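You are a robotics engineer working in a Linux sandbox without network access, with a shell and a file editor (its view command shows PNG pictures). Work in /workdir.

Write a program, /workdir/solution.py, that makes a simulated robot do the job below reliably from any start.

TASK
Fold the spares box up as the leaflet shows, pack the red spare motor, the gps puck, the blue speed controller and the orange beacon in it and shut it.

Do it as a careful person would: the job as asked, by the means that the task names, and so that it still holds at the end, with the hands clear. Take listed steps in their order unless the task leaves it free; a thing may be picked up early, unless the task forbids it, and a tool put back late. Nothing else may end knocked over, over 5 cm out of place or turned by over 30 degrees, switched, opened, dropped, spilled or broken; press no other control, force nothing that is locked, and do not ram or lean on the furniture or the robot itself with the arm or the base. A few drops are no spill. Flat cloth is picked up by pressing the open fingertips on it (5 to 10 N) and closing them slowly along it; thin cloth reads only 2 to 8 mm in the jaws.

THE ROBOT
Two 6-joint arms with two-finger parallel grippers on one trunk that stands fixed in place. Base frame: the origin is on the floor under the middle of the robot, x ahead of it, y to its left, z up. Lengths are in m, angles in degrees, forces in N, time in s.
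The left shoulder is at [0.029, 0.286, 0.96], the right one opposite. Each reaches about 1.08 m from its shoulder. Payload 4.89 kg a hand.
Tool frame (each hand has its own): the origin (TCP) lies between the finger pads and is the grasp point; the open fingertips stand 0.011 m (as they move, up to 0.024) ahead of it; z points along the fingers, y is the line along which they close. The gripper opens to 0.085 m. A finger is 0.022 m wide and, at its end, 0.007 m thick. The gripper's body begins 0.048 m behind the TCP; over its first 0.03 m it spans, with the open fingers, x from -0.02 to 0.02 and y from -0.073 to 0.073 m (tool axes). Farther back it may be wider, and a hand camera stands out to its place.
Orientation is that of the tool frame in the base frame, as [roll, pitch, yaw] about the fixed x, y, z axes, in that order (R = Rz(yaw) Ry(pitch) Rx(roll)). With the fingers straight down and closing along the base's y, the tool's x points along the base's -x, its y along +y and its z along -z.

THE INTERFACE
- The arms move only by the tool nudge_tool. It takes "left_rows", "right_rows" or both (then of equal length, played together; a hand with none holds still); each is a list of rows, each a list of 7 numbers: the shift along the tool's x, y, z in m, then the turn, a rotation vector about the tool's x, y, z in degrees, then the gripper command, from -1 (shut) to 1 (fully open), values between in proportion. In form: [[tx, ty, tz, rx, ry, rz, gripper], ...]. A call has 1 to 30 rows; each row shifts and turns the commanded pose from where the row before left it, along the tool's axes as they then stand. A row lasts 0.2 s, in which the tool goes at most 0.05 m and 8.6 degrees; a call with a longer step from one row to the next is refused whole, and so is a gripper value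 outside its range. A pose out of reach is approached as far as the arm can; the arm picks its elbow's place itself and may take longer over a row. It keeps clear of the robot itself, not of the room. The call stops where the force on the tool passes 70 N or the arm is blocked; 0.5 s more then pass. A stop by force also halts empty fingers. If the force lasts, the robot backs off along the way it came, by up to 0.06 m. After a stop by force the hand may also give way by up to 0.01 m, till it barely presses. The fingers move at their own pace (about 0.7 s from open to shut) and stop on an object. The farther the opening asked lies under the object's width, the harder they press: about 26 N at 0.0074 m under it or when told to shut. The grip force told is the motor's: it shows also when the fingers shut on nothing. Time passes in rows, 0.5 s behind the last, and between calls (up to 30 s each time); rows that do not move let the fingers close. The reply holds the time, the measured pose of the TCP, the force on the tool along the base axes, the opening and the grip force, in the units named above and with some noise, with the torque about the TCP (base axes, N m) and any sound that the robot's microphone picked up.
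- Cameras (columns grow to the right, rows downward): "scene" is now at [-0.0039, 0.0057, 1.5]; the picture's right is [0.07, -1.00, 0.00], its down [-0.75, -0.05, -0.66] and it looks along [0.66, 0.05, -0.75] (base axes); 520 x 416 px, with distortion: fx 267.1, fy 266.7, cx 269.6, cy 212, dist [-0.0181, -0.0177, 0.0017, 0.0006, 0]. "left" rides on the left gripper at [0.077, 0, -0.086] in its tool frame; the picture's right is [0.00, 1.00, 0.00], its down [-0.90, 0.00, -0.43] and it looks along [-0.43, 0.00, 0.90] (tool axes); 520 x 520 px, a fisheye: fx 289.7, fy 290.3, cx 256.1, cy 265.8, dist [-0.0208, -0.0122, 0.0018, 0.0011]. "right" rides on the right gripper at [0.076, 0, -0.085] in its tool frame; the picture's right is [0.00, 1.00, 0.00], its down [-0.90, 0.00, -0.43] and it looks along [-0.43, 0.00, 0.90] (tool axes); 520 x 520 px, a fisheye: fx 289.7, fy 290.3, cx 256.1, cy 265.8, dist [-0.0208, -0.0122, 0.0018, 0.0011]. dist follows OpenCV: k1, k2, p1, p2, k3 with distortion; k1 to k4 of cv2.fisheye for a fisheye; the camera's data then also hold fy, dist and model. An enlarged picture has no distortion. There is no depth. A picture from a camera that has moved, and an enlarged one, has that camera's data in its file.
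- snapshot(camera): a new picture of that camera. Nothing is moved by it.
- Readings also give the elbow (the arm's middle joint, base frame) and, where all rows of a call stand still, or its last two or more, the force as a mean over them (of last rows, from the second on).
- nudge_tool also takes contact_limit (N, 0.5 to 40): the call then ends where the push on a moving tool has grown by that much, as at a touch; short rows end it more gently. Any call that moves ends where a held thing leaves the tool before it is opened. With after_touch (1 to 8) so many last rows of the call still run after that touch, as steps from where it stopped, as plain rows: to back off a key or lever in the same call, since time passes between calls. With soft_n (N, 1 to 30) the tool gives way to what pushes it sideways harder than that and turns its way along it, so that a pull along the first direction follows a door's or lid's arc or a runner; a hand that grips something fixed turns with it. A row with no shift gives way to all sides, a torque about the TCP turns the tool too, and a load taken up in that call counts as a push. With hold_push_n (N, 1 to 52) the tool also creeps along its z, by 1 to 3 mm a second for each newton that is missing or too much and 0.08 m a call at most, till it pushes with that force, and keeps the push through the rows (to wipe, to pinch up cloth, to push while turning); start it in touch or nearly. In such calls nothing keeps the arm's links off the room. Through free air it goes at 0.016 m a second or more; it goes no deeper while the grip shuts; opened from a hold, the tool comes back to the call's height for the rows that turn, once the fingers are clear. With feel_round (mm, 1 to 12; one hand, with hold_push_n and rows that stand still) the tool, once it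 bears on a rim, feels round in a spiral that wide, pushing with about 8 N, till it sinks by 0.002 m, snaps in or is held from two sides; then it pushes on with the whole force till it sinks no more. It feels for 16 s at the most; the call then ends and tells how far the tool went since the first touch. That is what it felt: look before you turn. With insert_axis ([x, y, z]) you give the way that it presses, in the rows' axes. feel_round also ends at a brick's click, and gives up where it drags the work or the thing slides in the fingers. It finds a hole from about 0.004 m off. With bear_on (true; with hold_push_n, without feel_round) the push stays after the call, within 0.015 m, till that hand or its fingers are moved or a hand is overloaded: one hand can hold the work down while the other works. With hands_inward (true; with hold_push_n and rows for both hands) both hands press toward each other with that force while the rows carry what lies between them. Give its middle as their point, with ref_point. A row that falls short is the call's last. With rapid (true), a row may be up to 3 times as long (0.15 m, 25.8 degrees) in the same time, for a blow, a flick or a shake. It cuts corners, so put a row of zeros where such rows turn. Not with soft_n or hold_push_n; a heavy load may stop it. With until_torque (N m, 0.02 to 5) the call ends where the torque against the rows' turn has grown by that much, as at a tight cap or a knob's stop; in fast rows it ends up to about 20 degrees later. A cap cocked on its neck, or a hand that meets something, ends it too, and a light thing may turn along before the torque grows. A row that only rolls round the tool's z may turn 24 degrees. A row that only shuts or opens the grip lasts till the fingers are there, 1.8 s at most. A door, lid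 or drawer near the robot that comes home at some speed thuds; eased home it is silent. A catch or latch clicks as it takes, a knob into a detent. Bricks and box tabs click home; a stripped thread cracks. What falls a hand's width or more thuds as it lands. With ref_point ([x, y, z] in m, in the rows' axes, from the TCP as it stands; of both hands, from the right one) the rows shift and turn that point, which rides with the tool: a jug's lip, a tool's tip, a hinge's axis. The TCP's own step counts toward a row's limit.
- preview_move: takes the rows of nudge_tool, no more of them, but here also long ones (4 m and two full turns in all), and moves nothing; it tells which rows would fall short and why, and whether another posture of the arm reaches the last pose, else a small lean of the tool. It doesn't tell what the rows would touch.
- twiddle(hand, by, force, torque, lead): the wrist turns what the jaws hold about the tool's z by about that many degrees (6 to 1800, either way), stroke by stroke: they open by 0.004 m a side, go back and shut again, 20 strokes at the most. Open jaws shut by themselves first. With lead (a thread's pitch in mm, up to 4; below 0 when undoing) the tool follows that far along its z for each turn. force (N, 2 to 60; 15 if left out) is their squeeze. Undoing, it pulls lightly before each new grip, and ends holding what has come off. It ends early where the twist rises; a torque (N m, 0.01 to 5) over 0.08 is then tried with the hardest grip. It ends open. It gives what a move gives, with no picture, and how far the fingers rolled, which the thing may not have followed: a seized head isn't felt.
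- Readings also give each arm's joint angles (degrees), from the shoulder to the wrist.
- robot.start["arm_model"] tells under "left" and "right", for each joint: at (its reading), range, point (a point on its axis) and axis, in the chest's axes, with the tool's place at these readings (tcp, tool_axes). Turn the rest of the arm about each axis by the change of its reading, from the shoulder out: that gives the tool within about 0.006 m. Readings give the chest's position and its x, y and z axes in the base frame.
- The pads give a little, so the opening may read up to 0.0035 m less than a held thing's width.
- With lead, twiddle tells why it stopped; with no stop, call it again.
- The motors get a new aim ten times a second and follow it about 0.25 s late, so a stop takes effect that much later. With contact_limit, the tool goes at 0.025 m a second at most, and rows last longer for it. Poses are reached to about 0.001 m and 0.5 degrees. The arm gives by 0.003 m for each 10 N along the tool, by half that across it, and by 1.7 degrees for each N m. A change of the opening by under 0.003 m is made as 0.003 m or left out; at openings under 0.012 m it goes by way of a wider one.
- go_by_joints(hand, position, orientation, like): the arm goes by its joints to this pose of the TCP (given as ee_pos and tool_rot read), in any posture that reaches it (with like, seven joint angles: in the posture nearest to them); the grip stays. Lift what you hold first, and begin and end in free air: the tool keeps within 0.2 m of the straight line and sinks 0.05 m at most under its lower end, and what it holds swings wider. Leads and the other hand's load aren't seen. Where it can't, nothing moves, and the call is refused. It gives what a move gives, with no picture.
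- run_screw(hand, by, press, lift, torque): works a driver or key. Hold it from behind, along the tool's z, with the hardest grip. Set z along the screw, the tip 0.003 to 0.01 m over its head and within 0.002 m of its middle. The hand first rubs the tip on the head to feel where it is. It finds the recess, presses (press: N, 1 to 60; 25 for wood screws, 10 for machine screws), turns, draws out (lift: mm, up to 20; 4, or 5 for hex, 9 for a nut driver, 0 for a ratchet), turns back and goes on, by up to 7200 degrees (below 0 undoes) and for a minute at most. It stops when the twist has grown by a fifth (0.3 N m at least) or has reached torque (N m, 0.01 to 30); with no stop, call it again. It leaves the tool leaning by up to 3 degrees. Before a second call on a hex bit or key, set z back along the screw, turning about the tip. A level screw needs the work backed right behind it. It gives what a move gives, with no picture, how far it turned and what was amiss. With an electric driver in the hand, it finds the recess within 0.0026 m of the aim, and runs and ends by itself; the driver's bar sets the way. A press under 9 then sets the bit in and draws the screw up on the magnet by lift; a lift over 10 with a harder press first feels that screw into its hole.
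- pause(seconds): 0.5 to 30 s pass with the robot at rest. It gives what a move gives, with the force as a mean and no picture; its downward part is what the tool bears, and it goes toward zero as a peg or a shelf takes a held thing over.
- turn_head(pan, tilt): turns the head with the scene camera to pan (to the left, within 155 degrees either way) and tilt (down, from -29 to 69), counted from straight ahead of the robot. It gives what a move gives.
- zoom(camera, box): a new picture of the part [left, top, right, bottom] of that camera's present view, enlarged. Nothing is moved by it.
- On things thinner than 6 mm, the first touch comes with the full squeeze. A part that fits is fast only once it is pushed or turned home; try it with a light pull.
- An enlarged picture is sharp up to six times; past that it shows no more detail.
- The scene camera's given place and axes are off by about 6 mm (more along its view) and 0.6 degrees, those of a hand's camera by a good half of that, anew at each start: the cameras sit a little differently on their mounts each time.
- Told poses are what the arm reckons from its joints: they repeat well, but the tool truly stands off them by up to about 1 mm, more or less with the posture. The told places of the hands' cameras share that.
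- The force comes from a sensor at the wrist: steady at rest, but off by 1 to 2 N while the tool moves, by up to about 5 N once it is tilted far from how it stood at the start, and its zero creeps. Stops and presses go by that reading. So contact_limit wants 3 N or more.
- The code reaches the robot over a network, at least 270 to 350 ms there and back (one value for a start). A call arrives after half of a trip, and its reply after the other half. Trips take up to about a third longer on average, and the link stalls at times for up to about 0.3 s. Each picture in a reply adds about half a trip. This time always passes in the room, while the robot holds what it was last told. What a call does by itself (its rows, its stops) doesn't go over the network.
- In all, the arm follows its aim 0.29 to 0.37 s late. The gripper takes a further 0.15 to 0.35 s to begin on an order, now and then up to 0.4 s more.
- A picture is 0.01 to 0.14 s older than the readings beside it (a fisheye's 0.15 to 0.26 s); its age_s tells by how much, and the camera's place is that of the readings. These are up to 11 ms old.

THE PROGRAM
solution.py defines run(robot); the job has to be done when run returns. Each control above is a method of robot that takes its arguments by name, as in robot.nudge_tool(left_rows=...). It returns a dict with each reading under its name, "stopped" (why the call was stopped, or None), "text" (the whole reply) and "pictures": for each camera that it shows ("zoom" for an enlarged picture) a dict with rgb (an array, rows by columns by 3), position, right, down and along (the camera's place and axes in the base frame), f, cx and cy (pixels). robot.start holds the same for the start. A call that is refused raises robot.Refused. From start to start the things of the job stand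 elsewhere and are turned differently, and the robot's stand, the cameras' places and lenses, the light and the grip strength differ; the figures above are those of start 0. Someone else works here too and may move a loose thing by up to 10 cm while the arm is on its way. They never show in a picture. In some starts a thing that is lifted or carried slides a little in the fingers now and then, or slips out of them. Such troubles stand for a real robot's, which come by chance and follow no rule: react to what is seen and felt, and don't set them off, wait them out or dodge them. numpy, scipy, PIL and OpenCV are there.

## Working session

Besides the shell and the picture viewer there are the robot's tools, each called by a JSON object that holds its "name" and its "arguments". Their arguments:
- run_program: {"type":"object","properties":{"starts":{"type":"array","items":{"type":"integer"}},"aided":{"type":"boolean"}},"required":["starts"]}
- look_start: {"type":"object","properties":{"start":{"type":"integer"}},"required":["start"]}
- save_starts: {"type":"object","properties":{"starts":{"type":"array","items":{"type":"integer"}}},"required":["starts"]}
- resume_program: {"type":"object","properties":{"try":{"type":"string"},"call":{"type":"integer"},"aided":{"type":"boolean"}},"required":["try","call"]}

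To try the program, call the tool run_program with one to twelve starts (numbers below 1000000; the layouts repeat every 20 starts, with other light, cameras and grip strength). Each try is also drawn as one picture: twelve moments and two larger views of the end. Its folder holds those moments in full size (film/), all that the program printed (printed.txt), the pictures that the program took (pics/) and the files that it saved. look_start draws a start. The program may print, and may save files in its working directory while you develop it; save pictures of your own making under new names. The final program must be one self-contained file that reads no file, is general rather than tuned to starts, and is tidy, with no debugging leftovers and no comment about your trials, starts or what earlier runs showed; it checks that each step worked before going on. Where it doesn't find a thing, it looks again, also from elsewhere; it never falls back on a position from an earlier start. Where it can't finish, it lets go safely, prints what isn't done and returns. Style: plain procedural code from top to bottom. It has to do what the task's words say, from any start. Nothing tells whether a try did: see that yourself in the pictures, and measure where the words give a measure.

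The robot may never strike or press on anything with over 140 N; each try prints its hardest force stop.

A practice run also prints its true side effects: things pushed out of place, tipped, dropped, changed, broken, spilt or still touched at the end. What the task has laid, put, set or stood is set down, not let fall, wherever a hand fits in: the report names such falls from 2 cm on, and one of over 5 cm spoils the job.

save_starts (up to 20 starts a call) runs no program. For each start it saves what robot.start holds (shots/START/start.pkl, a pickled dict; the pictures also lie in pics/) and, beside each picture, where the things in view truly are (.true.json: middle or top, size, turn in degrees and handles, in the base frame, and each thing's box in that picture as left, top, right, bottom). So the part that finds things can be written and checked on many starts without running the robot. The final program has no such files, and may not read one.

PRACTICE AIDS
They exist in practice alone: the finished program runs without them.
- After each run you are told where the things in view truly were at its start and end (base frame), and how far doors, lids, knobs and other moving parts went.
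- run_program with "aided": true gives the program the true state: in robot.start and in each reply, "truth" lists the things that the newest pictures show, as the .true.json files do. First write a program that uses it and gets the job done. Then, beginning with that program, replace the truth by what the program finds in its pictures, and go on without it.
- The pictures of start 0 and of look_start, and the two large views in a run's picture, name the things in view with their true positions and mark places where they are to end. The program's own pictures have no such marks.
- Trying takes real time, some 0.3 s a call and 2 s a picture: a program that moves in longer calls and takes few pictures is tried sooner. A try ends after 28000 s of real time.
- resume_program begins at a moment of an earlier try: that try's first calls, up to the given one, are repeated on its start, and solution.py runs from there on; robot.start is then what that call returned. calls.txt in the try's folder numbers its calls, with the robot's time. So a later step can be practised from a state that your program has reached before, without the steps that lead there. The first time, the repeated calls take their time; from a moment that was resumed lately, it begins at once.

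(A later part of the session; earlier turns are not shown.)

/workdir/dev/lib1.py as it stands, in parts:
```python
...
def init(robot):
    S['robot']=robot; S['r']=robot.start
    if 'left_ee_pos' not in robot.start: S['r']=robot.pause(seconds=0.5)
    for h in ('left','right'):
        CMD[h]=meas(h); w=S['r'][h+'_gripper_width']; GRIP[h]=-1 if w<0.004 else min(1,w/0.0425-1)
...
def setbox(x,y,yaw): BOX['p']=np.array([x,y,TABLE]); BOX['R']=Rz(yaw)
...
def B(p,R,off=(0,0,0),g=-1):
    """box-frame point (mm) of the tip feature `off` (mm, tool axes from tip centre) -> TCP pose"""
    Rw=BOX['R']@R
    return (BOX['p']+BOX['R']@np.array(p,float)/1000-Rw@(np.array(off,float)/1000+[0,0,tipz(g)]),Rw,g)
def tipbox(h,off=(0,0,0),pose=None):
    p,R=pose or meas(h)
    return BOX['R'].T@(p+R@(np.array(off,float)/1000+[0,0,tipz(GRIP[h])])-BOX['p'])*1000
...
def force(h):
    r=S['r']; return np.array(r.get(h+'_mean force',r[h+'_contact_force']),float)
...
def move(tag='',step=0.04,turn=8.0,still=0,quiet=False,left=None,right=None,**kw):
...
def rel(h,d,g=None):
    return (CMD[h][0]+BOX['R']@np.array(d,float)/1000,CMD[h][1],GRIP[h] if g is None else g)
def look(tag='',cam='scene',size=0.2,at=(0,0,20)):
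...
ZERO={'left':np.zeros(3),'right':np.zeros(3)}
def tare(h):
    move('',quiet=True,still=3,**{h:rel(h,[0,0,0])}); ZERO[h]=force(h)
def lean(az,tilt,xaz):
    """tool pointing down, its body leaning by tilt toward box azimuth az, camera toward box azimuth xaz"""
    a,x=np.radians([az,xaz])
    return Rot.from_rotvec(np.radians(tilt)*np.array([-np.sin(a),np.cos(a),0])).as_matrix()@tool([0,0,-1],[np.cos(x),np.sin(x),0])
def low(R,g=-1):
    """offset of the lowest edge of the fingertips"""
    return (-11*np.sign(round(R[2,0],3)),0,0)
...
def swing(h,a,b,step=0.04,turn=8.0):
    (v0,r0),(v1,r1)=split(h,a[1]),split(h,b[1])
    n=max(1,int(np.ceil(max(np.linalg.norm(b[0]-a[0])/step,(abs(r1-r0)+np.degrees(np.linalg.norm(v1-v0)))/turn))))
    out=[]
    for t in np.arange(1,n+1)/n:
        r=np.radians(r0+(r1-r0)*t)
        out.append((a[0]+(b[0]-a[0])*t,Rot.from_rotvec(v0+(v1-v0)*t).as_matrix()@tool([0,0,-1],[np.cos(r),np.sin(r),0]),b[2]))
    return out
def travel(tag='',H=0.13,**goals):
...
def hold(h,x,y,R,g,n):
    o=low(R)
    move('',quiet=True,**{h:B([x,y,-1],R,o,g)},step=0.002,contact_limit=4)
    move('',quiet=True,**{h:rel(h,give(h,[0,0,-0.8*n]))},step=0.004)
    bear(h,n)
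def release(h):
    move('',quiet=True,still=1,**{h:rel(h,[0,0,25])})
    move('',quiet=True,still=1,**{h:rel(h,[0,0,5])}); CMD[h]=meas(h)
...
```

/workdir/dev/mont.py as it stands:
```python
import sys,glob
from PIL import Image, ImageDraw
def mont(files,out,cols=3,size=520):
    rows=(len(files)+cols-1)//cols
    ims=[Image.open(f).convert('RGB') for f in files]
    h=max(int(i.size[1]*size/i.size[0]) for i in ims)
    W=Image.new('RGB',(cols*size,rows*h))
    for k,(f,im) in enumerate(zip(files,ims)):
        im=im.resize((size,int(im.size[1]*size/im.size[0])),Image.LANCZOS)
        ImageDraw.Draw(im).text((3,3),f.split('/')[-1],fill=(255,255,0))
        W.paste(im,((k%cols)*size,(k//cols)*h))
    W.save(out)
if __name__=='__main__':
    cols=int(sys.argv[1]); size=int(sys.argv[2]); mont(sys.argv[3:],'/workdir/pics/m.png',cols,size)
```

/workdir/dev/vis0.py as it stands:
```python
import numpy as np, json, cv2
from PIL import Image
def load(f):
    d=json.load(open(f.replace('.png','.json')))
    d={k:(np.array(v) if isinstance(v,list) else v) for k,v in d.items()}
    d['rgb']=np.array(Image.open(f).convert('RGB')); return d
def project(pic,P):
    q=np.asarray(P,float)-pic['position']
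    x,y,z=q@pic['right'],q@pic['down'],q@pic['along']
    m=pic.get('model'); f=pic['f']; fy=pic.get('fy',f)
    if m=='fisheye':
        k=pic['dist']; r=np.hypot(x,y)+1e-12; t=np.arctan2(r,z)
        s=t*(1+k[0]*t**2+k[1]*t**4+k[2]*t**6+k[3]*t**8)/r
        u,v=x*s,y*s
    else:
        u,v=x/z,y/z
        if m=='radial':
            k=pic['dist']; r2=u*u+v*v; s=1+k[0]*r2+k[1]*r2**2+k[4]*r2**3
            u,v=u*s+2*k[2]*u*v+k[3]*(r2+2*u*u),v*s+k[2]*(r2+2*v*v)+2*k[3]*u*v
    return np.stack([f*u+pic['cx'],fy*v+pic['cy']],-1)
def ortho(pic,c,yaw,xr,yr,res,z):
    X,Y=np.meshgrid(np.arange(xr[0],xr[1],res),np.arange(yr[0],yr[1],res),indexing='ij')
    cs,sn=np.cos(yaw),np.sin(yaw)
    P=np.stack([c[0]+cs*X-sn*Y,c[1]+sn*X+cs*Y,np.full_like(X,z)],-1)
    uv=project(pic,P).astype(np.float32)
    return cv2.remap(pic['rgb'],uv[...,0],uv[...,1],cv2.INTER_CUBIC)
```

```bash
cd /workdir; ls runs; ls runs/018_start2 runs/018_start2/pics; tail -20 runs/018_start2/calls.txt; python3 - <<'E'
import json
d=json.load(open('shots/2/pics/000_scene.true.json'))
for t in (d if isinstance(d,list) else d.get('things',d)): print(t)
E
```

```text
002_start0
003_start2
004_start2
005_start2
006_start2
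007_start2
008_start2
009_start2
010_start2
011_start2
012_start2
013_start2
014_start2
015_start2
016_start2
017_start2
018_start2
runs/018_start2:
calls.txt
film
film.png
pics
printed.txt
solution.py

runs/018_start2/pics:
000_left.json
000_left.png
000_right.json
000_right.png
000_scene.json
000_scene.png
019_scene.json
019_scene.png
020_zoom.json
020_zoom.png
039_zoom.json
039_zoom.png
080_zoom.json
080_zoom.png
40 118.1 s pause
41 120.0 s nudge_tool
42 121.3 s nudge_tool
43 122.7 s nudge_tool
44 127.8 s nudge_tool
45 130.0 s nudge_tool
46 131.4 s nudge_tool
47 133.1 s nudge_tool
48 137.6 s nudge_tool
49 142.4 s nudge_tool
50 147.2 s pause
51 149.2 s nudge_tool
52 151.9 s nudge_tool
53 156.7 s nudge_tool
54 161.5 s pause
55 163.4 s nudge_tool
56 164.8 s nudge_tool
57 166.1 s nudge_tool
58 170.7 s nudge_tool
59 171.0 s zoom
{'name': 'spares box', 'centre': [0.529, 0.071, 0.741], 'size': [0.183, 0.153, 0.003], 'yaw': -176.0, 'tilt': 0, 'foot_top_z': [0.74, 0.743], 'box': [235, 206, 288, 255]}
{'name': 'red spare motor', 'centre': [0.662, -0.229, 0.751], 'size': [0.028, 0.028, 0.022], 'yaw': 39.0, 'tilt': 0, 'foot_top_z': [0.74, 0.762], 'box': [351, 196, 360, 205]}
{'name': 'spares box inside', 'top': [0.529, 0.069, 0.743], 'size': [0.156, 0.116], 'yaw': -176.0}
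{'name': 'gps puck', 'centre': [0.754, -0.094, 0.749], 'size': [0.048, 0.048, 0.018], 'yaw': -155.0, 'tilt': 0, 'foot_top_z': [0.74, 0.757], 'box': [308, 173, 321, 185]}
{'name': 'blue speed controller', 'centre': [0.755, 0.121, 0.748], 'size': [0.052, 0.028, 0.017], 'yaw': 7.0, 'tilt': 0, 'foot_top_z': [0.74, 0.757], 'box': [250, 170, 258, 183]}
{'name': 'orange beacon', 'centre': [0.639, 0.31, 0.749], 'size': [0.044, 0.03, 0.018], 'yaw': -103.0, 'tilt': 0, 'foot_top_z': [0.74, 0.758], 'box': [186, 191, 202, 203]}
{'name': 'spares box lid flap', 'centre': [0.548, -0.217, 0.741], 'handles': [[0.548, -0.23, 0.741]], 'moves': 'turns', 'axis': [-1.0, -0.06, 0.0], 'pivot': [0.546, -0.197, 0.741], 'now': 0.0, 'shut_open': [90.0, 0.0], 'box': [345, 208, 366, 252]}
{'name': 'spares box left lid wing', 'centre': [0.647, -0.122, 0.741], 'handles': [[0.662, -0.133, 0.741]], 'moves': 'turns', 'axis': [0.06, -1.0, 0.0], 'pivot': [0.629, -0.121, 0.741], 'now': 0.0, 'shut_open': [90.0, 0.0], 'box': [303, 198, 343, 208]}
{'name': 'spares box lid', 'centre': [0.542, -0.126, 0.741], 'moves': 'turns', 'axis': [-1.0, -0.06, 0.0], 'pivot': [0.537, -0.055, 0.741], 'now': 0.0, 'shut_open': [90.0, 0.0], 'box': [301, 207, 354, 254]}
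{'name': 'spares box left front ear', 'centre': [0.638, 0.18, 0.741], 'handles': [[0.627, 0.202, 0.741]], 'moves': 'turns', 'axis': [1.0, 0.06, 0.0], 'pivot': [0.641, 0.151, 0.741], 'now': -0.0, 'shut_open': [90.0, 0.0], 'box': [223, 196, 242, 206]}
{'name': 'spares box left back ear', 'centre': [0.651, -0.022, 0.741], 'handles': [[0.643, -0.044, 0.741]], 'moves': 'turns', 'axis': [-1.0, -0.06, 0.0], 'pivot': [0.65, 0.005, 0.741], 'now': 0.0, 'shut_open': [90.0, 0.0], 'box': [285, 196, 302, 206]}
{'name': 'gps mast', 'centre': [0.827, 0.667, 0.79], 'size': [0.044, 0.044, 0.085], 'yaw': 90.0, 'tilt': 0, 'foot_top_z': [0.748, 0.833], 'box': [99, 136, 114, 154]}
{'name': 'spares box inner wall', 'centre': [0.519, 0.227, 0.741], 'handles': [[0.518, 0.243, 0.741]], 'moves': 'turns', 'axis': [1.0, 0.06, 0.0], 'pivot': [0.521, 0.203, 0.741], 'now': 0.0, 'shut_open': [90.0, 0.0], 'box': [200, 207, 223, 254]}
{'name': 'spares box right lid wing', 'centre': [0.436, -0.136, 0.741], 'handles': [[0.423, -0.148, 0.741]], 'moves': 'turns', 'axis': [-0.06, 1.0, 0.0], 'pivot': [0.455, -0.132, 0.741], 'now': 0.0, 'shut_open': [90.0, 0.0], 'box': [307, 253, 351, 266]}
{'name': 'spares box wall top', 'centre': [0.521, 0.2, 0.741], 'moves': 'turns', 'axis': [1.0, 0.06, 0.0], 'pivot': [0.521, 0.196, 0.741], 'now': -0.0, 'shut_open': [90.0, 0.0], 'box': [216, 207, 224, 254]}
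{'name': 'spares box back wall', 'centre': [0.536, -0.03, 0.741], 'moves': 'turns', 'axis': [-1.0, -0.06, 0.0], 'pivot': [0.534, -0.006, 0.741], 'now': -0.0, 'shut_open': [90.0, 0.0], 'box': [286, 207, 305, 255]}
```

View /workdir/start0/pics/000_scene.png

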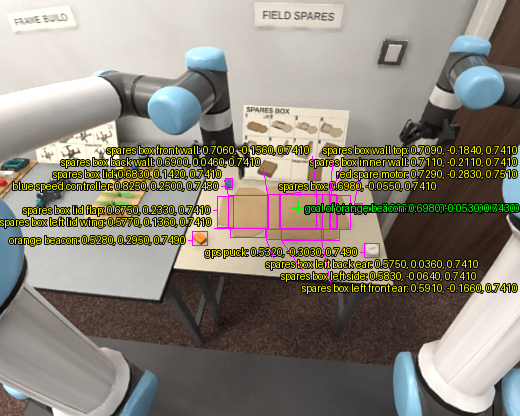

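View /workdir/runs/018_start2/pics/080_zoom.png

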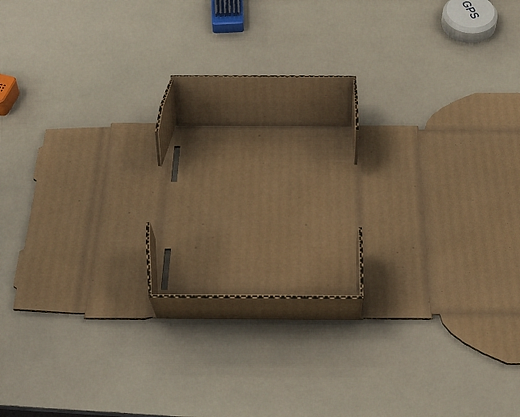

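```bash
cd /workdir; cat runs/018_start2/printed.txt | cut -c1-220 | tail -45; ls pics runs/002_start0/pics
```

```text
[1] side |l 158.6,0.7,8.5 e 0.5,0.6,0.5 F -0.8,0.7,1.0 w0 |r -30.5,-0.6,17.8 e -0.0,-0.6,0.3 F 0.4,0.2,-0.1 w85
[4] bear |r -30.3,-0.6,7.6 e -3.3,-0.6,12.1 F 3.0,5.3,42.5 w86
[6] table |l 158.9,0.4,0.2 e 0.9,0.3,0.0 F 0.3,-0.3,0.3 w0 STOP touch
[7] edge |l 139.0,-0.1,33.2 e 5.6,-0.1,1.4 F 15.0,-1.1,6.3 w0
[8] over |l 75.4,0.9,29.8 e 2.0,0.7,0.9 F 4.5,1.4,3.0 w0
[9] held |l 75.2,0.7,29.7 e 1.8,0.5,0.8 F 4.6,2.3,2.8 w0
[13] park |l 0.6,-300.5,197.5 e 0.6,-0.6,-2.5 F 0.8,-0.3,-0.1 w0 |r -0.5,330.2,199.8 e -0.5,0.3,-0.2 F 0.1,-0.6,-0.9 w0
[15] LOOK pose: box [0.53, 0.071, 0.741] -176.0 tilt 0; right front ear -1; right back ear -1
box 0.53 0.0713 -176.28 2
[16] side |l 30.0,0.9,17.2 e -0.5,0.9,-0.3 F 1.1,0.3,-0.9 w85 |r -157.8,-0.6,8.9 e 0.1,-0.6,0.9 F 0.2,-0.7,0.0 w0
[19] bear |l 29.5,1.4,7.5 e 2.6,1.4,12.3 F 13.2,-4.5,42.0 w86
[21] table |r -158.4,-0.6,0.1 e -0.4,-0.6,0.0 F 0.4,0.1,0.8 w0 STOP touch
[22] edge |r -137.4,-0.2,35.5 e -4.0,-0.0,3.7 F -11.1,-1.3,4.6 w0
[23] over |r -75.2,0.2,30.7 e -1.8,0.2,1.8 F -4.9,-0.8,1.9 w0
[24] held |r -75.1,0.4,30.5 e -1.7,0.4,1.6 F -4.7,-0.6,1.7 w0
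[28] park |l 0.7,-301.0,199.4 e 0.8,-1.0,-0.6 F 0.6,-0.4,-0.2 w0 |r -1.6,330.2,200.1 e -1.6,0.3,0.1 F -0.5,0.2,-0.4 w0
[29] LOOK pose: box [0.531, 0.071, 0.741] -176.0 tilt 0; right front ear -1; left front ear -1; left back ear -1
box 0.531 0.0708 -176.24 2
[30] h |r -1.0,138.8,15.1 e -1.0,-0.5,0.2 F -0.5,0.4,0.7 w85
[33] bear |r -1.7,138.8,5.5 e -1.7,0.3,5.8 F 1.8,1.1,18.6 w86
[34] ear |l 128.2,-111.5,19.3 e 0.3,-0.5,-0.7 F 0.7,-0.1,-0.2 w0
[35] fold |l 60.1,-48.0,19.8 e 0.2,-0.5,-0.2 F 0.5,-1.3,0.2 w0
[38] ear |l -127.5,-111.8,20.6 e 0.5,-0.9,0.6 F 0.9,0.1,-0.1 w0
[39] fold |l -59.6,-48.4,19.7 e 0.5,-0.9,-0.3 F 1.5,-0.6,0.1 w0
[44] h |l 0.6,-129.9,14.0 e 0.6,-0.6,-0.9 F 0.3,-0.3,0.4 w85
[47] bear |l -0.4,-129.8,5.4 e -0.4,-1.3,5.9 F 2.5,-3.2,18.6 w86
[48] ear |r 128.7,111.2,20.1 e 0.7,0.3,0.1 F 0.0,0.5,-0.1 w0
[49] fold |r 65.6,42.6,20.5 e 0.4,0.4,0.5 F -0.6,1.0,-0.2 w0
[52] ear |r -127.9,110.7,20.5 e 0.1,-0.2,0.5 F 0.3,0.2,0.4 w0
[53] fold |r -64.5,42.0,20.4 e 0.8,-0.2,0.4 F 1.0,1.0,0.1 w0
[58] park |l 0.1,-300.4,199.9 e 0.1,-0.4,-0.1 F 0.6,-0.2,-0.3 w0 |r -0.3,329.8,199.9 e -0.2,-0.1,-0.1 F -0.1,0.3,-0.5 w0
[59] LOOK pose: box [0.531, 0.071, 0.742] -176.0 tilt 0; right front ear 84; left front ear 83
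box 0.5309 0.0706 -176.41 7
pics:
all.png
leaf.png
m.png

runs/002_start0/pics:
000_left.json
000_left.png
000_right.json
000_right.png
000_scene.json
000_scene.png
001_zoom.json
001_zoom.png
002_zoom.json
002_zoom.png
003_zoom.json
003_zoom.png
004_zoom.json
004_zoom.png
005_zoom.json
005_zoom.png
006_zoom.json
006_zoom.png
```

```bash
cd /workdir; cat > dev/e.py <<'E'
def run(robot):
    init(robot); setbox(0.5309,0.0706,-176.4)
    Rh=lean(90,25,90); Rp=lean(0,0,-90); o=(-11,0,0)
    travel('go',right=B([0,28,12],Rh,low(Rh),1),left=B([0,-187,8],Rp,o))
    hold('right',0,28,Rh,1,40)
    tare('left')
    move('table',left=B([0,-187,-3],Rp,o),step=0.002,contact_limit=3)
    z=tipbox('left',o)[2]
    def at(t,r):
        t=np.radians(t); return B([0,-76.6-r*np.cos(t),z+r*np.sin(t)],Rp,o)
    move('edge',left=[at(0,r) for r in (106,103,101,99.5,98.2)],still=2)
    move('lift',left=[at(t,98.2) for t in (2,4,7,10,14,18)],still=2)
    look('18',size=0.15,at=(0,-80,30))
    move('lift',left=[at(t,98.2) for t in (23,28,34,40,46)],still=2)
    look('46',size=0.15,at=(0,-80,30))
    for y,zz in ((-120,76),(-95,78),(-79,80),(-65,80),(-50,72),(-40,60)):
        move('push',left=B([0,y,zz],Rp,o),step=0.008,still=2)
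        look('y%d'%y,size=0.15,at=(0,-80,30))
E
cat dev/vis0.py dev/lib1.py dev/steps.py dev/e.py > solution.py
```

```text
(no output)
```

{"name": "resume_program", "arguments": {"try": "018_start2", "call": 58, "aided": true}}

```text
start 2: the program ran to its end; ended at 209 s after 24 calls; force stops 0; side effects: spares box is still touched; spares box inner is still touched; picture: runs/019_start2/film.png
truly, at the start (base frame, m): spares box middle [0.529, 0.071, 0.741], turned -176.0 degrees; red spare motor middle [0.662, -0.229, 0.751], turned 39.0 degrees; spares box inside top [0.529, 0.069, 0.743], turned -176.0 degrees; gps puck middle [0.754, -0.094, 0.749], turned -155.0 degrees; blue speed controller middle [0.755, 0.121, 0.748], turned 7.0 degrees; orange beacon middle [0.639, 0.31, 0.749], turned -103.0 degrees; spares box lid flap middle [0.548, -0.217, 0.741], turned to 0.0 degrees (shut 90.0, open 0.0); spares box left lid wing middle [0.647, -0.122, 0.741], turned to 0.0 degrees (shut 90.0, open 0.0); spares box lid middle [0.542, -0.126, 0.741], turned to 0.0 degrees (shut 90.0, open 0.0); spares box left front ear middle [0.638, 0.18, 0.741], turned to -0.0 degrees (shut 90.0, open 0.0); spares box left back ear middle [0.651, -0.022, 0.741], turned to 0.0 degrees (shut 90.0, open 0.0); gps mast middle [0.827, 0.667, 0.79], turned 90.0 degrees; spares box inner wall middle [0.519, 0.227, 0.741], turned to 0.0 degrees (shut 90.0, open 0.0); spares box right lid wing middle [0.436, -0.136, 0.741], turned to 0.0 degrees (shut 90.0, open 0.0); spares box wall top middle [0.521, 0.2, 0.741], turned to -0.0 degrees (shut 90.0, open 0.0); spares box back wall middle [0.536, -0.03, 0.741], turned to -0.0 degrees (shut 90.0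, open 0.0)
truly, at the end (base frame, m): spares box middle [0.532, 0.072, 0.741], turned -176.0 degrees; red spare motor middle [0.662, -0.229, 0.751], turned 39.0 degrees; spares box inside top [0.532, 0.07, 0.743], turned -176.0 degrees; gps puck middle [0.754, -0.094, 0.749], turned -155.0 degrees; blue speed controller middle [0.755, 0.121, 0.748], turned 7.0 degrees; orange beacon middle [0.639, 0.31, 0.749], turned -103.0 degrees; spares box inner wall middle [0.528, 0.13, 0.797], turned to 12.4 degrees (shut 90.0, open 0.0); spares box wall top middle [0.527, 0.157, 0.791], turned to 79.9 degrees (shut 90.0, open 0.0); spares box front wall middle [0.527, 0.154, 0.765], turned to 76.1 degrees (shut 90.0, open 0.0); spares box back wall middle [0.538, -0.029, 0.741], turned to 0.2 degrees (shut 90.0, open 0.0); spares box left back ear middle [0.604, 0.003, 0.77], turned to 89.8 degrees (shut 90.0, open 0.0); spares box right back ear middle [0.469, -0.006, 0.77], turned to 89.8 degrees (shut 90.0, open 0.0); spares box right front ear middle [0.461, 0.134, 0.77], turned to 102.4 degrees (shut 90.0, open 0.0); spares box left front ear middle [0.594, 0.143, 0.77], turned to 102.9 degrees (shut 90.0, open 0.0); spares box left side middle [0.627, 0.078, 0.766], turned to 81.6 degrees (shut 90.0, open 0.0); spares box right side middle [0.437, 0.066, 0.766], turned to 81.7 degrees (shut 90.0, open 0.0)
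truly, parts that move: spares box lid flap turns from 90 (shut) to 0 (open) degrees: 0 at the start, 0 to 0 on the way, 0 at the end; spares box left lid wing turns from 90 (shut) to 0 (open) degrees: 0 at the start, 0 to 0.2 on the way, 0.1 at the end; spares box lid turns from 90 (shut) to 0 (open) degrees: 0 at the start, -0.1 to 0.1 on the way, 0.1 at the end; spares box left front ear turns from 90 (shut) to 0 (open) degrees: -0 at the start, -2.7 to 143.2 on the way, 102.9 at the end; spares box left back ear turns from 90 (shut) to 0 (open) degrees: 0 at the start, -2.7 to 153.6 on the way, 89.8 at the end; spares box inner wall turns from 90 (shut) to 0 (open) degrees: 0 at the start, 0 to 14.1 on the way, 12.4 at the end; spares box right lid wing turns from 90 (shut) to 0 (open) degrees: 0 at the start, 0 to 0.2 on the way, 0.2 at the end; spares box wall top turns from 90 (shut) to 0 (open) degrees: -0 at the start, -0.4 to 79.9 on the way, 79.9 at the end
[1] go |l 0.0,-197.9,8.3 e 0.1,0.1,0.3 F 0.3,0.5,0.8 w0 |r 1.4,19.5,15.8 e 1.4,1.5,-0.9 F 0.1,-0.4,0.0 w85
[4] bear |r -0.2,17.9,6.8 e -0.2,2.6,11.4 F 6.6,7.4,37.9 w86
[6] table |l 0.2,-197.4,-0.0 e 0.3,0.7,0.0 F 0.7,-0.5,1.1 w0 STOP touch
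[7] edge |l 0.0,-191.0,0.2 e 0.1,-4.8,0.2 F -0.2,-15.7,1.9 w0
[8] lift |l -0.2,-184.6,30.8 e -0.1,-3.3,0.5 F -1.0,-11.6,2.3 w0
[10] LOOK 18: box [0.532, 0.072, 0.741] -176.0 tilt 0; inner wall 12; wall top 12; right back ear 90; left back ear 90; front wall 6; right side 76; left side 76; right front ear 84; left front ear 83
[11] lift |l 0.5,-156.8,70.7 e 0.7,-0.8,0.1 F -1.3,-4.4,1.4 w0
[12] LOOK 46: box [0.532, 0.072, 0.741] -176.0 tilt 0; inner wall 14; wall top 24; right back ear 90; left back ear 90; front wall 27; right side 76; left side 76; right front ear 84; left front ear 83
[13] push |l 0.5,-132.1,76.0 e 0.6,-1.0,-0.0 F 0.3,-3.2,1.5 w0
[14] LOOK y-120: box [0.532, 0.072, 0.741] -176.0 tilt 0; inner wall 14; wall top 50; right back ear 90; left back ear 90; front wall 28; right side 76; left side 76; right front ear 84; left front ear 83
[15] push |l 0.6,-105.9,77.8 e 0.8,0.1,-0.2 F -1.5,-2.8,1.1 w0
[16] LOOK y-95: box [0.532, 0.072, 0.741] -176.0 tilt 0; inner wall 12; wall top 68; front wall 37; right back ear 90; left back ear 90; right side 76; left side 76; right front ear 84; left front ear 83
[17] push |l 0.5,-90.4,80.2 e 0.6,-0.3,0.2 F 0.3,-2.5,0.6 w0
[18] LOOK y-79: box [0.532, 0.072, 0.741] -176.0 tilt 0; inner wall 10; wall top 70; front wall 49; right back ear 90; left back ear 90; right front ear 84; right side 76; left side 76; left front ear 83
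[19] push |l 1.3,-75.8,79.8 e 1.3,0.3,-0.2 F -0.9,-2.0,1.0 w0
[20] LOOK y-65: box [0.532, 0.072, 0.741] -176.0 tilt 0; inner wall 10; wall top 70; front wall 60; right back ear 90; left back ear 90; right front ear 84; right side 76; left side 76; left front ear 83
[21] push |l 0.6,-60.9,73.2 e 0.7,0.1,1.2 F -1.2,-1.6,2.5 w0
[22] LOOK y-50: box [0.532, 0.072, 0.741] -176.0 tilt 0; inner wall 10; wall top 74; front wall 69; right back ear 90; left back ear 90; right front ear 89; left front ear 90; right side 76; left side 76
[23] push |l 0.4,-50.1,61.9 e 0.6,0.9,1.9 F -0.3,0.4,6.5 w0
[24] LOOK y-40: box [0.532, 0.072, 0.741] -176.0 tilt 0; inner wall 12; wall top 80; front wall 76; left back ear 90; right back ear 90; right front ear 102; left front ear 103; left side 82; right side 82
```

```bash
cd /workdir; ls runs/019_start2/pics | grep zoom.png | tail -8; python3 dev/mont.py 4 400 $(ls runs/019_start2/pics/*zoom.png | tail -8)
```

```text
093_zoom.png
095_zoom.png
097_zoom.png
099_zoom.png
102_zoom.png
104_zoom.png
106_zoom.png
108_zoom.png
```

View /workdir/pics/m.png

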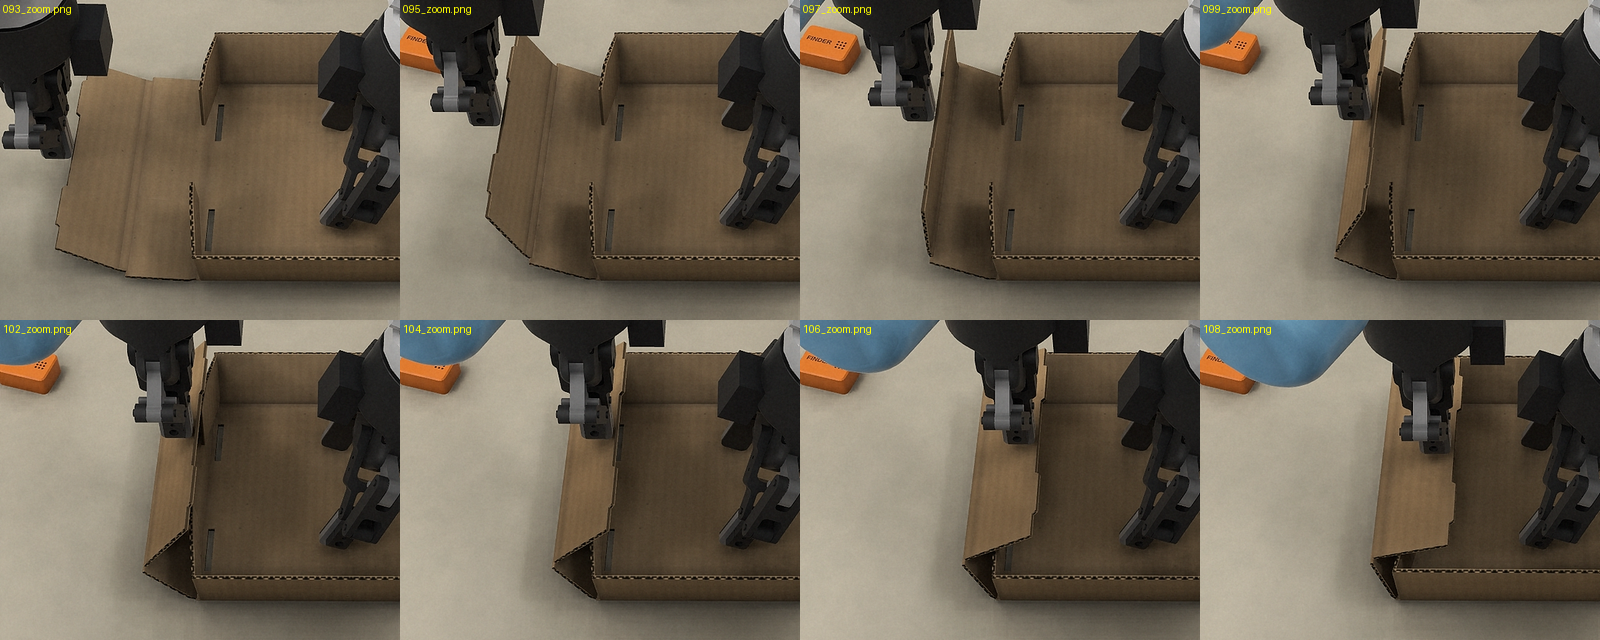

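```bash
cd /workdir; cat > dev/e.py <<'E'
def run(robot):
    init(robot); setbox(0.5309,0.0706,-176.4)
    Rh=lean(90,25,90); Rp=lean(0,0,-90); o=(-11,0,0)
    travel('go',right=B([0,28,12],Rh,low(Rh),1),left=B([0,-187,8],Rp,o))
    hold('right',0,28,Rh,1,40)
    move('table',left=B([0,-187,-3],Rp,o),step=0.002,contact_limit=3)
    z=tipbox('left',o)[2]
    move('edge',left=B([0,-172,z],Rp,o),step=0.002,contact_limit=3)
    r0=-76.6-tipbox('left',o)[1]-2.8
    def at(t,r):
        t=np.radians(t); return B([0,-76.6-r*np.cos(t),z+r*np.sin(t)],Rp,o)
    move('lift',left=[at(t,r0) for t in (0,0,2,4,7,10,14,18,23,28)],still=2)
    look('28',size=0.15,at=(0,-80,30))
    for y,zz,l in ((-145,46,15),(-128,40,25),(-110,38,25),(-78.5,38,25)):
        move('push',left=B([0,y,zz],lean(-90,l,-90),o),step=0.008,turn=5,still=2)
        look('y%d'%y,size=0.15,at=(0,-80,30))
    move('push',left=B([0,-74,38],lean(-90,25,-90),o),step=0.008,turn=5,still=12)
    look('over',size=0.15,at=(0,-80,30))
    move('back',left=B([0,-150,45],lean(-90,25,-90),o),step=0.02,turn=5,still=2)
    look('rest',size=0.15,at=(0,-80,30))
    w=45; g=w/42.5-1; o=(0,w/2,0); R=lean(-90,30,0)
    move('turn',left=[B([0,-190,60],lean(-90,25,-90),(-11,0,0))]+swing('left',B([0,-190,60],lean(-90,25,-90),(-11,0,0)),B([0,-200,42],R,o,g)),still=1)
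    for y,zz,l in ((-150,42,30),(-115,42,30),(-95,42,30),(-79,40,30),(-79,32,15),(-79,22,0)):
        move('sweep',left=B([0,y,zz],lean(-90,l,0),o,g),step=0.008,turn=4,still=2)
        look('y%d'%y,size=0.15,at=(0,-80,30))
    for w in (32,20,12):
        g=w/42.5-1
        move('close',left=B([0,-78.5,22],lean(0,0,0),(0,w/2,0),g),step=0.002,still=3)
        look('w%d'%w,size=0.15,at=(0,-80,30))
    release('right')
    move('pinch',left=rel('left',[0,0,0],-1),still=4)
    look('pinch',size=0.15,at=(0,-80,30))
    move('open',left=rel('left',[0,0,0],-0.2),still=4)
    look('open',size=0.15,at=(0,-80,30))
E
cat dev/vis0.py dev/lib1.py dev/steps.py dev/e.py > solution.py
```

```text
(no output)
```

{"name": "resume_program", "arguments": {"try": "018_start2", "call": 58, "aided": true}}

```text
start 2: the program ran to its end; ended at 245 s after 46 calls; force stops 0; side effects: none; picture: runs/020_start2/film.png
truly, at the start (base frame, m): spares box middle [0.529, 0.071, 0.741], turned -176.0 degrees; red spare motor middle [0.662, -0.229, 0.751], turned 39.0 degrees; spares box inside top [0.529, 0.069, 0.743], turned -176.0 degrees; gps puck middle [0.754, -0.094, 0.749], turned -155.0 degrees; blue speed controller middle [0.755, 0.121, 0.748], turned 7.0 degrees; orange beacon middle [0.639, 0.31, 0.749], turned -103.0 degrees; spares box lid flap middle [0.548, -0.217, 0.741], turned to 0.0 degrees (shut 90.0, open 0.0); spares box left lid wing middle [0.647, -0.122, 0.741], turned to 0.0 degrees (shut 90.0, open 0.0); spares box lid middle [0.542, -0.126, 0.741], turned to 0.0 degrees (shut 90.0, open 0.0); spares box left front ear middle [0.638, 0.18, 0.741], turned to -0.0 degrees (shut 90.0, open 0.0); spares box left back ear middle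 [0.651, -0.022, 0.741], turned to 0.0 degrees (shut 90.0, open 0.0); gps mast middle [0.827, 0.667, 0.79], turned 90.0 degrees; spares box inner wall middle [0.519, 0.227, 0.741], turned to 0.0 degrees (shut 90.0, open 0.0); spares box right lid wing middle [0.436, -0.136, 0.741], turned to 0.0 degrees (shut 90.0, open 0.0); spares box wall top middle [0.521, 0.2, 0.741], turned to -0.0 degrees (shut 90.0, open 0.0); spares box back wall middle [0.536, -0.03, 0.741], turned to -0.0 degrees (shut 90.0, open 0.0)
truly, at the end (base frame, m): spares box middle [0.532, 0.072, 0.741], turned -176.0 degrees; spares box inside top [0.532, 0.07, 0.743], turned -176.0 degrees; gps puck middle [0.754, -0.094, 0.749], turned -155.0 degrees; blue speed controller middle [0.755, 0.121, 0.748], turned 7.0 degrees; orange beacon middle [0.639, 0.31, 0.749], turned -103.0 degrees; spares box front wall middle [0.526, 0.173, 0.742], turned to 0.1 degrees (shut 90.0, open 0.0); spares box right front ear middle [0.458, 0.144, 0.772], turned to 84.1 degrees (shut 90.0, open 0.0); spares box left front ear middle [0.596, 0.153, 0.772], turned to 83.4 degrees (shut 90.0, open 0.0); spares box wall top middle [0.524, 0.201, 0.742], turned to -0.4 degrees (shut 90.0, open 0.0); spares box back wall middle [0.538, -0.029, 0.742], turned to 0.1 degrees (shut 90.0, open 0.0); spares box right back ear middle [0.466, -0.006, 0.772], turned to 89.8 degrees (shut 90.0, open 0.0); spares box left back ear middle [0.607, 0.003, 0.772], turned to 89.8 degrees (shut 90.0, open 0.0); spares box inner wall middle [0.522, 0.228, 0.742], turned to 0.4 degrees (shut 90.0, open 0.0); spares box right side middle [0.435, 0.066, 0.765], turned to 76.2 degrees (shut 90.0, open 0.0); spares box left side middle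 [0.629, 0.078, 0.765], turned to 75.8 degrees (shut 90.0, open 0.0); spares box lid middle [0.544, -0.125, 0.742], turned to -0.1 degrees (shut 90.0, open 0.0)
truly, parts that move: spares box lid flap turns from 90 (shut) to 0 (open) degrees: 0 at the start, 0 to 0 on the way, 0 at the end; spares box left lid wing turns from 90 (shut) to 0 (open) degrees: 0 at the start, 0 to 0.1 on the way, 0.1 at the end; spares box lid turns from 90 (shut) to 0 (open) degrees: 0 at the start, -0.1 to 0.1 on the way, -0.1 at the end; spares box left front ear turns from 90 (shut) to 0 (open) degrees: -0 at the start, -0 to 83.4 on the way, 83.4 at the end; spares box left back ear turns from 90 (shut) to 0 (open) degrees: 0 at the start, 0 to 89.8 on the way, 89.8 at the end; spares box inner wall turns from 90 (shut) to 0 (open) degrees: 0 at the start, 0 to 0.5 on the way, 0.4 at the end; spares box right lid wing turns from 90 (shut) to 0 (open) degrees: 0 at the start, 0 to 0.2 on the way, 0.2 at the end; spares box wall top turns from 90 (shut) to 0 (open) degrees: -0 at the start, -0.4 to -0 on the way, -0.4 at the end
,-0.9,-0.4 F 0.2,1.2,1.1 w45
[23] sweep |l 0.7,-131.5,52.5 e 0.6,-0.9,-0.7 F -0.0,0.9,1.1 w45
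[24] LOOK y-150: box [0.532, 0.072, 0.741] -176.0 tilt 0; left back ear 90; right back ear 90; left side 76; right side 76; right front ear 84; left front ear 83
[25] sweep |l 1.0,-96.2,52.3 e 0.9,-0.6,-0.9 F -0.0,0.8,1.1 w45
[26] LOOK y-115: box [0.532, 0.072, 0.741] -176.0 tilt 0; right front ear 84; left front ear 83; left back ear 90; right back ear 90; left side 76; right side 76
[27] sweep |l 0.5,-76.4,52.5 e 0.4,-0.8,-0.7 F -0.2,0.5,1.4 w45
[28] LOOK y-95: box [0.532, 0.072, 0.741] -176.0 tilt 0; right front ear 84; left front ear 83; left back ear 90; right back ear 90; left side 76; right side 76
[29] sweep |l 0.8,-59.7,50.7 e 0.7,-0.1,-0.5 F -0.0,0.5,1.4 w45
[30] LOOK y-79: box [0.532, 0.072, 0.741] -176.0 tilt 0; right front ear 84; left front ear 83; left back ear 90; right back ear 90; left side 76; right side 76
[31] sweep |l 0.7,-57.8,37.3 e 0.6,-0.5,-0.5 F -0.2,0.6,0.6 w45
[32] LOOK y-79: box [0.532, 0.072, 0.741] -176.0 tilt 0; right front ear 84; left front ear 83; left back ear 90; right back ear 90; left side 76; right side 76
[33] sweep |l 0.5,-56.8,21.4 e 0.4,-0.3,-0.6 F 0.1,-0.4,0.4 w45
[34] LOOK y-79: box [0.532, 0.072, 0.741] -176.0 tilt 0; right front ear 84; left front ear 83; left back ear 90; right back ear 90; left side 76; right side 76
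[35] close |l 0.4,-63.4,21.5 e 0.3,-0.9,-0.5 F -0.1,0.0,0.8 w32
[36] LOOK w32: box [0.532, 0.072, 0.741] -176.0 tilt 0; right front ear 84; left front ear 83; left back ear 90; right back ear 90; left side 76; right side 76
[37] close |l 0.6,-69.3,21.2 e 0.6,-0.8,-0.8 F 0.1,0.6,0.6 w20
[38] LOOK w20: box [0.532, 0.072, 0.741] -176.0 tilt 0; right front ear 84; left front ear 83; left back ear 90; right back ear 90; left side 76; right side 76
[39] close |l 0.4,-73.4,21.3 e 0.3,-0.9,-0.7 F 0.2,0.5,0.4 w12
[40] LOOK w12: box [0.532, 0.072, 0.741] -176.0 tilt 0; right front ear 84; left front ear 83; left back ear 90; right back ear 90; left side 76; right side 76
[43] pinch |l 0.9,-73.2,21.2 e 0.8,-0.7,-1.1 F 0.1,0.2,0.5 w0
[44] LOOK pinch: box [0.532, 0.072, 0.741] -176.0 tilt 0; right front ear 84; left front ear 83; right back ear 90; left back ear 90; right side 76; left side 76
[45] open |l 1.0,-72.3,23.1 e 0.9,0.2,-0.1 F 0.1,-0.1,-0.2 w34
[46] LOOK open: box [0.532, 0.072, 0.741] -176.0 tilt 0; right front ear 84; left front ear 83; right back ear 90; left back ear 90; right side 76; left side 76
```

```bash
cd /workdir; d=$(ls -d runs/* | tail -1); python3 dev/mont.py 5 320 $(ls $d/pics/*zoom.png | tail -18)
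```

```text
(no output)
```

View /workdir/pics/m.png

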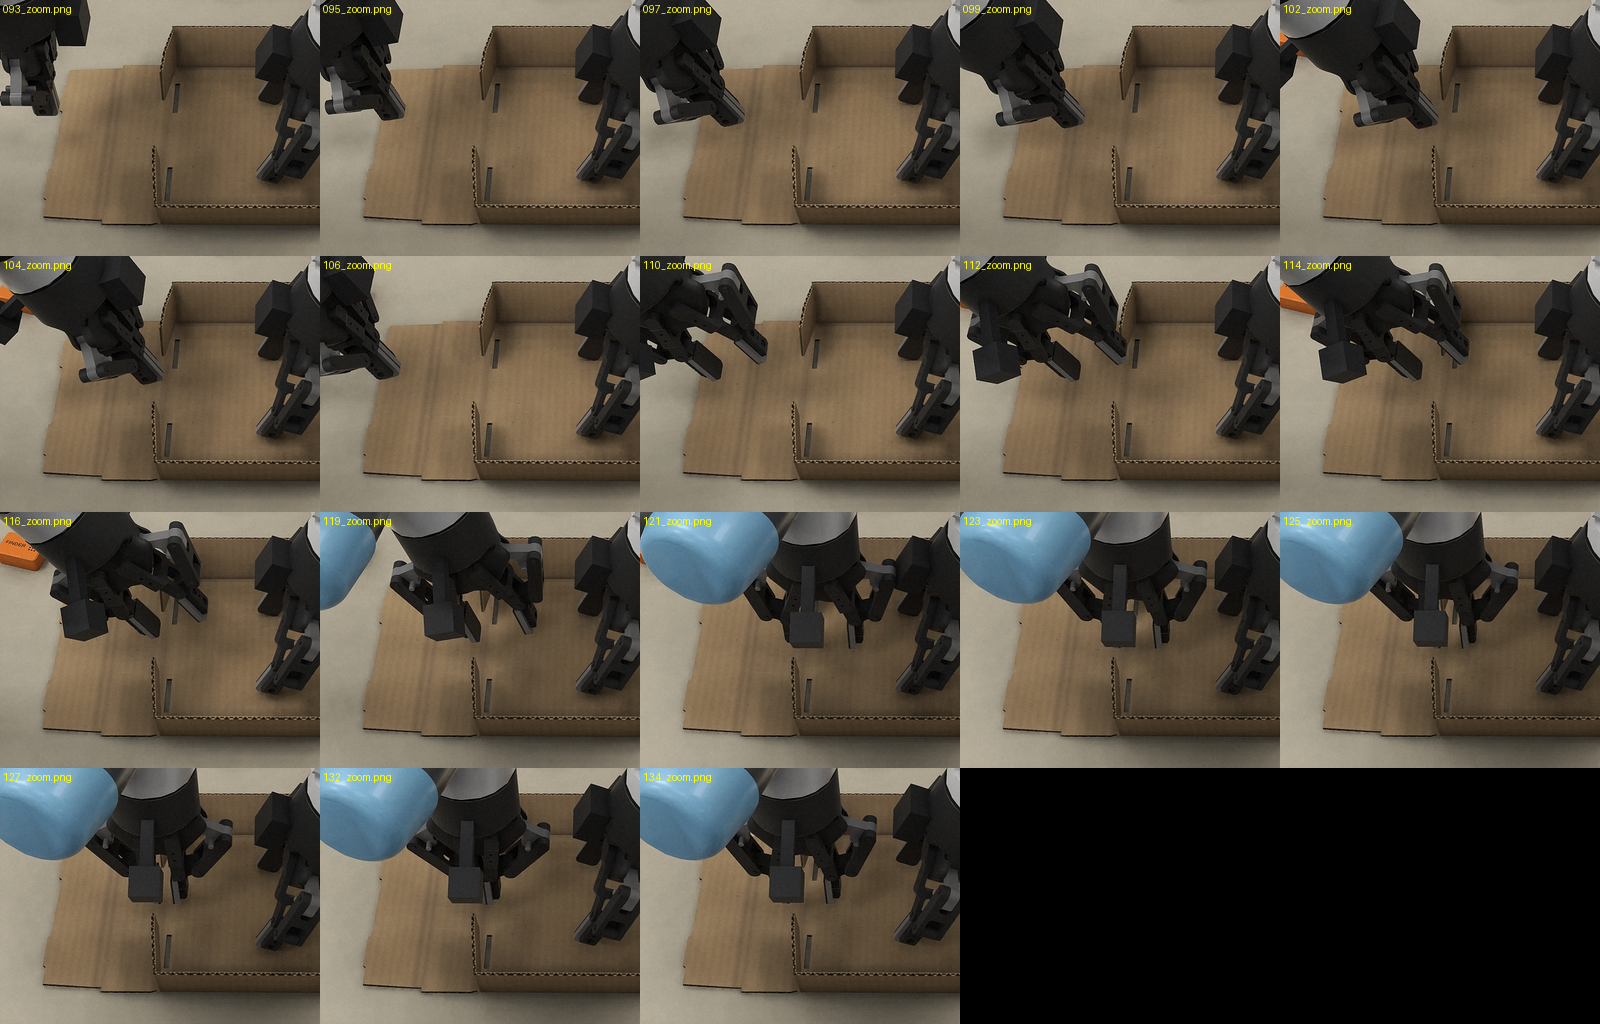

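```bash
cd /workdir; head -8 runs/020_start2/printed.txt | cut -c1-200
```

```text
[1] go |l -0.1,-198.0,8.3 e -0.2,0.0,0.3 F 0.3,0.5,0.8 w0 |r 0.9,19.4,15.8 e 0.8,1.3,-0.9 F 0.2,-0.2,0.2 w85
[4] bear |r -0.2,18.5,6.7 e -0.3,3.2,11.3 F 6.5,7.0,37.6 w86
[5] table |l 1.0,-197.4,-0.2 e 0.9,0.7,0.0 F 0.9,-0.2,2.4 w0 STOP touch
[6] edge |l 1.2,-195.5,0.3 e 1.1,0.0,0.5 F -0.1,0.8,2.2 w0 STOP touch
[7] lift |l 1.0,-180.5,48.8 e 1.0,-0.1,-0.3 F 0.4,0.0,0.1 w0
[9] LOOK 28: box [0.531, 0.071, 0.741] -176.0 tilt 0; right back ear 90; left back ear 90; left side 76; right side 76; right front ear 84; left front ear 83
[10] push |l 0.2,-156.3,42.9 e 0.2,-0.6,-0.3 F 0.1,0.7,1.0 w0
[11] LOOK y-145: box [0.531, 0.071, 0.741] -176.0 tilt 0; left back ear 90; right back ear 90; left side 76; right side 76; right front ear 84; left front ear 83
```

```bash
cd /workdir; cat >> dev/lib1.py <<'E'
def push_to(h,d,F,tag='push_to'):
    """shift along box direction d till the hand pushes with F"""
    d=np.array(d,float); total=0
    for k in range(6):
        f=-(BOX['R'].T@(force(h)-ZERO[h]))@d
        if abs(f-F)<2: break
        s=np.clip((F-f)/3.3,-3,3); total+=s
        move(tag,still=3,**{h:rel(h,d*s)})
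    return total
E
python3 - <<'E'
s=open('/workdir/dev/e.py').read()
s=s.replace("""    move('table',left""","""    tare('left')
    move('table',left""")
s=s.replace("""    move('edge',left=B([0,-172,z],Rp,o),step=0.002,contact_limit=3)
    r0=-76.6-tipbox('left',o)[1]-2.8
""","""    move('edge',left=B([0,-177,z],Rp,o),step=0.003,still=3)
    r0=100.4-push_to('left',[0,1,0],12)
""")
s=s.replace("(0,0,2,4,7","(2,4,7")
open('/workdir/dev/e.py','w').write(s)
E
cat > dev/b.sh <<'E'
cd /workdir; cat dev/vis0.py dev/lib1.py dev/steps.py dev/e.py > solution.py; python3 -m py_compile solution.py; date
E
cat > dev/s.sh <<'E'
cd /workdir; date; d=$(ls -d runs/* | tail -1); python3 dev/mont.py ${2:-5} ${3:-320} $(ls $d/pics/*.png | grep -v 000_ | grep -v scene | tail -$1); cut -c1-${4:-230} $d/printed.txt | head -${5:-0}
E
sh dev/b.sh
```

```text
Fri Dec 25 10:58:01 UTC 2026
```

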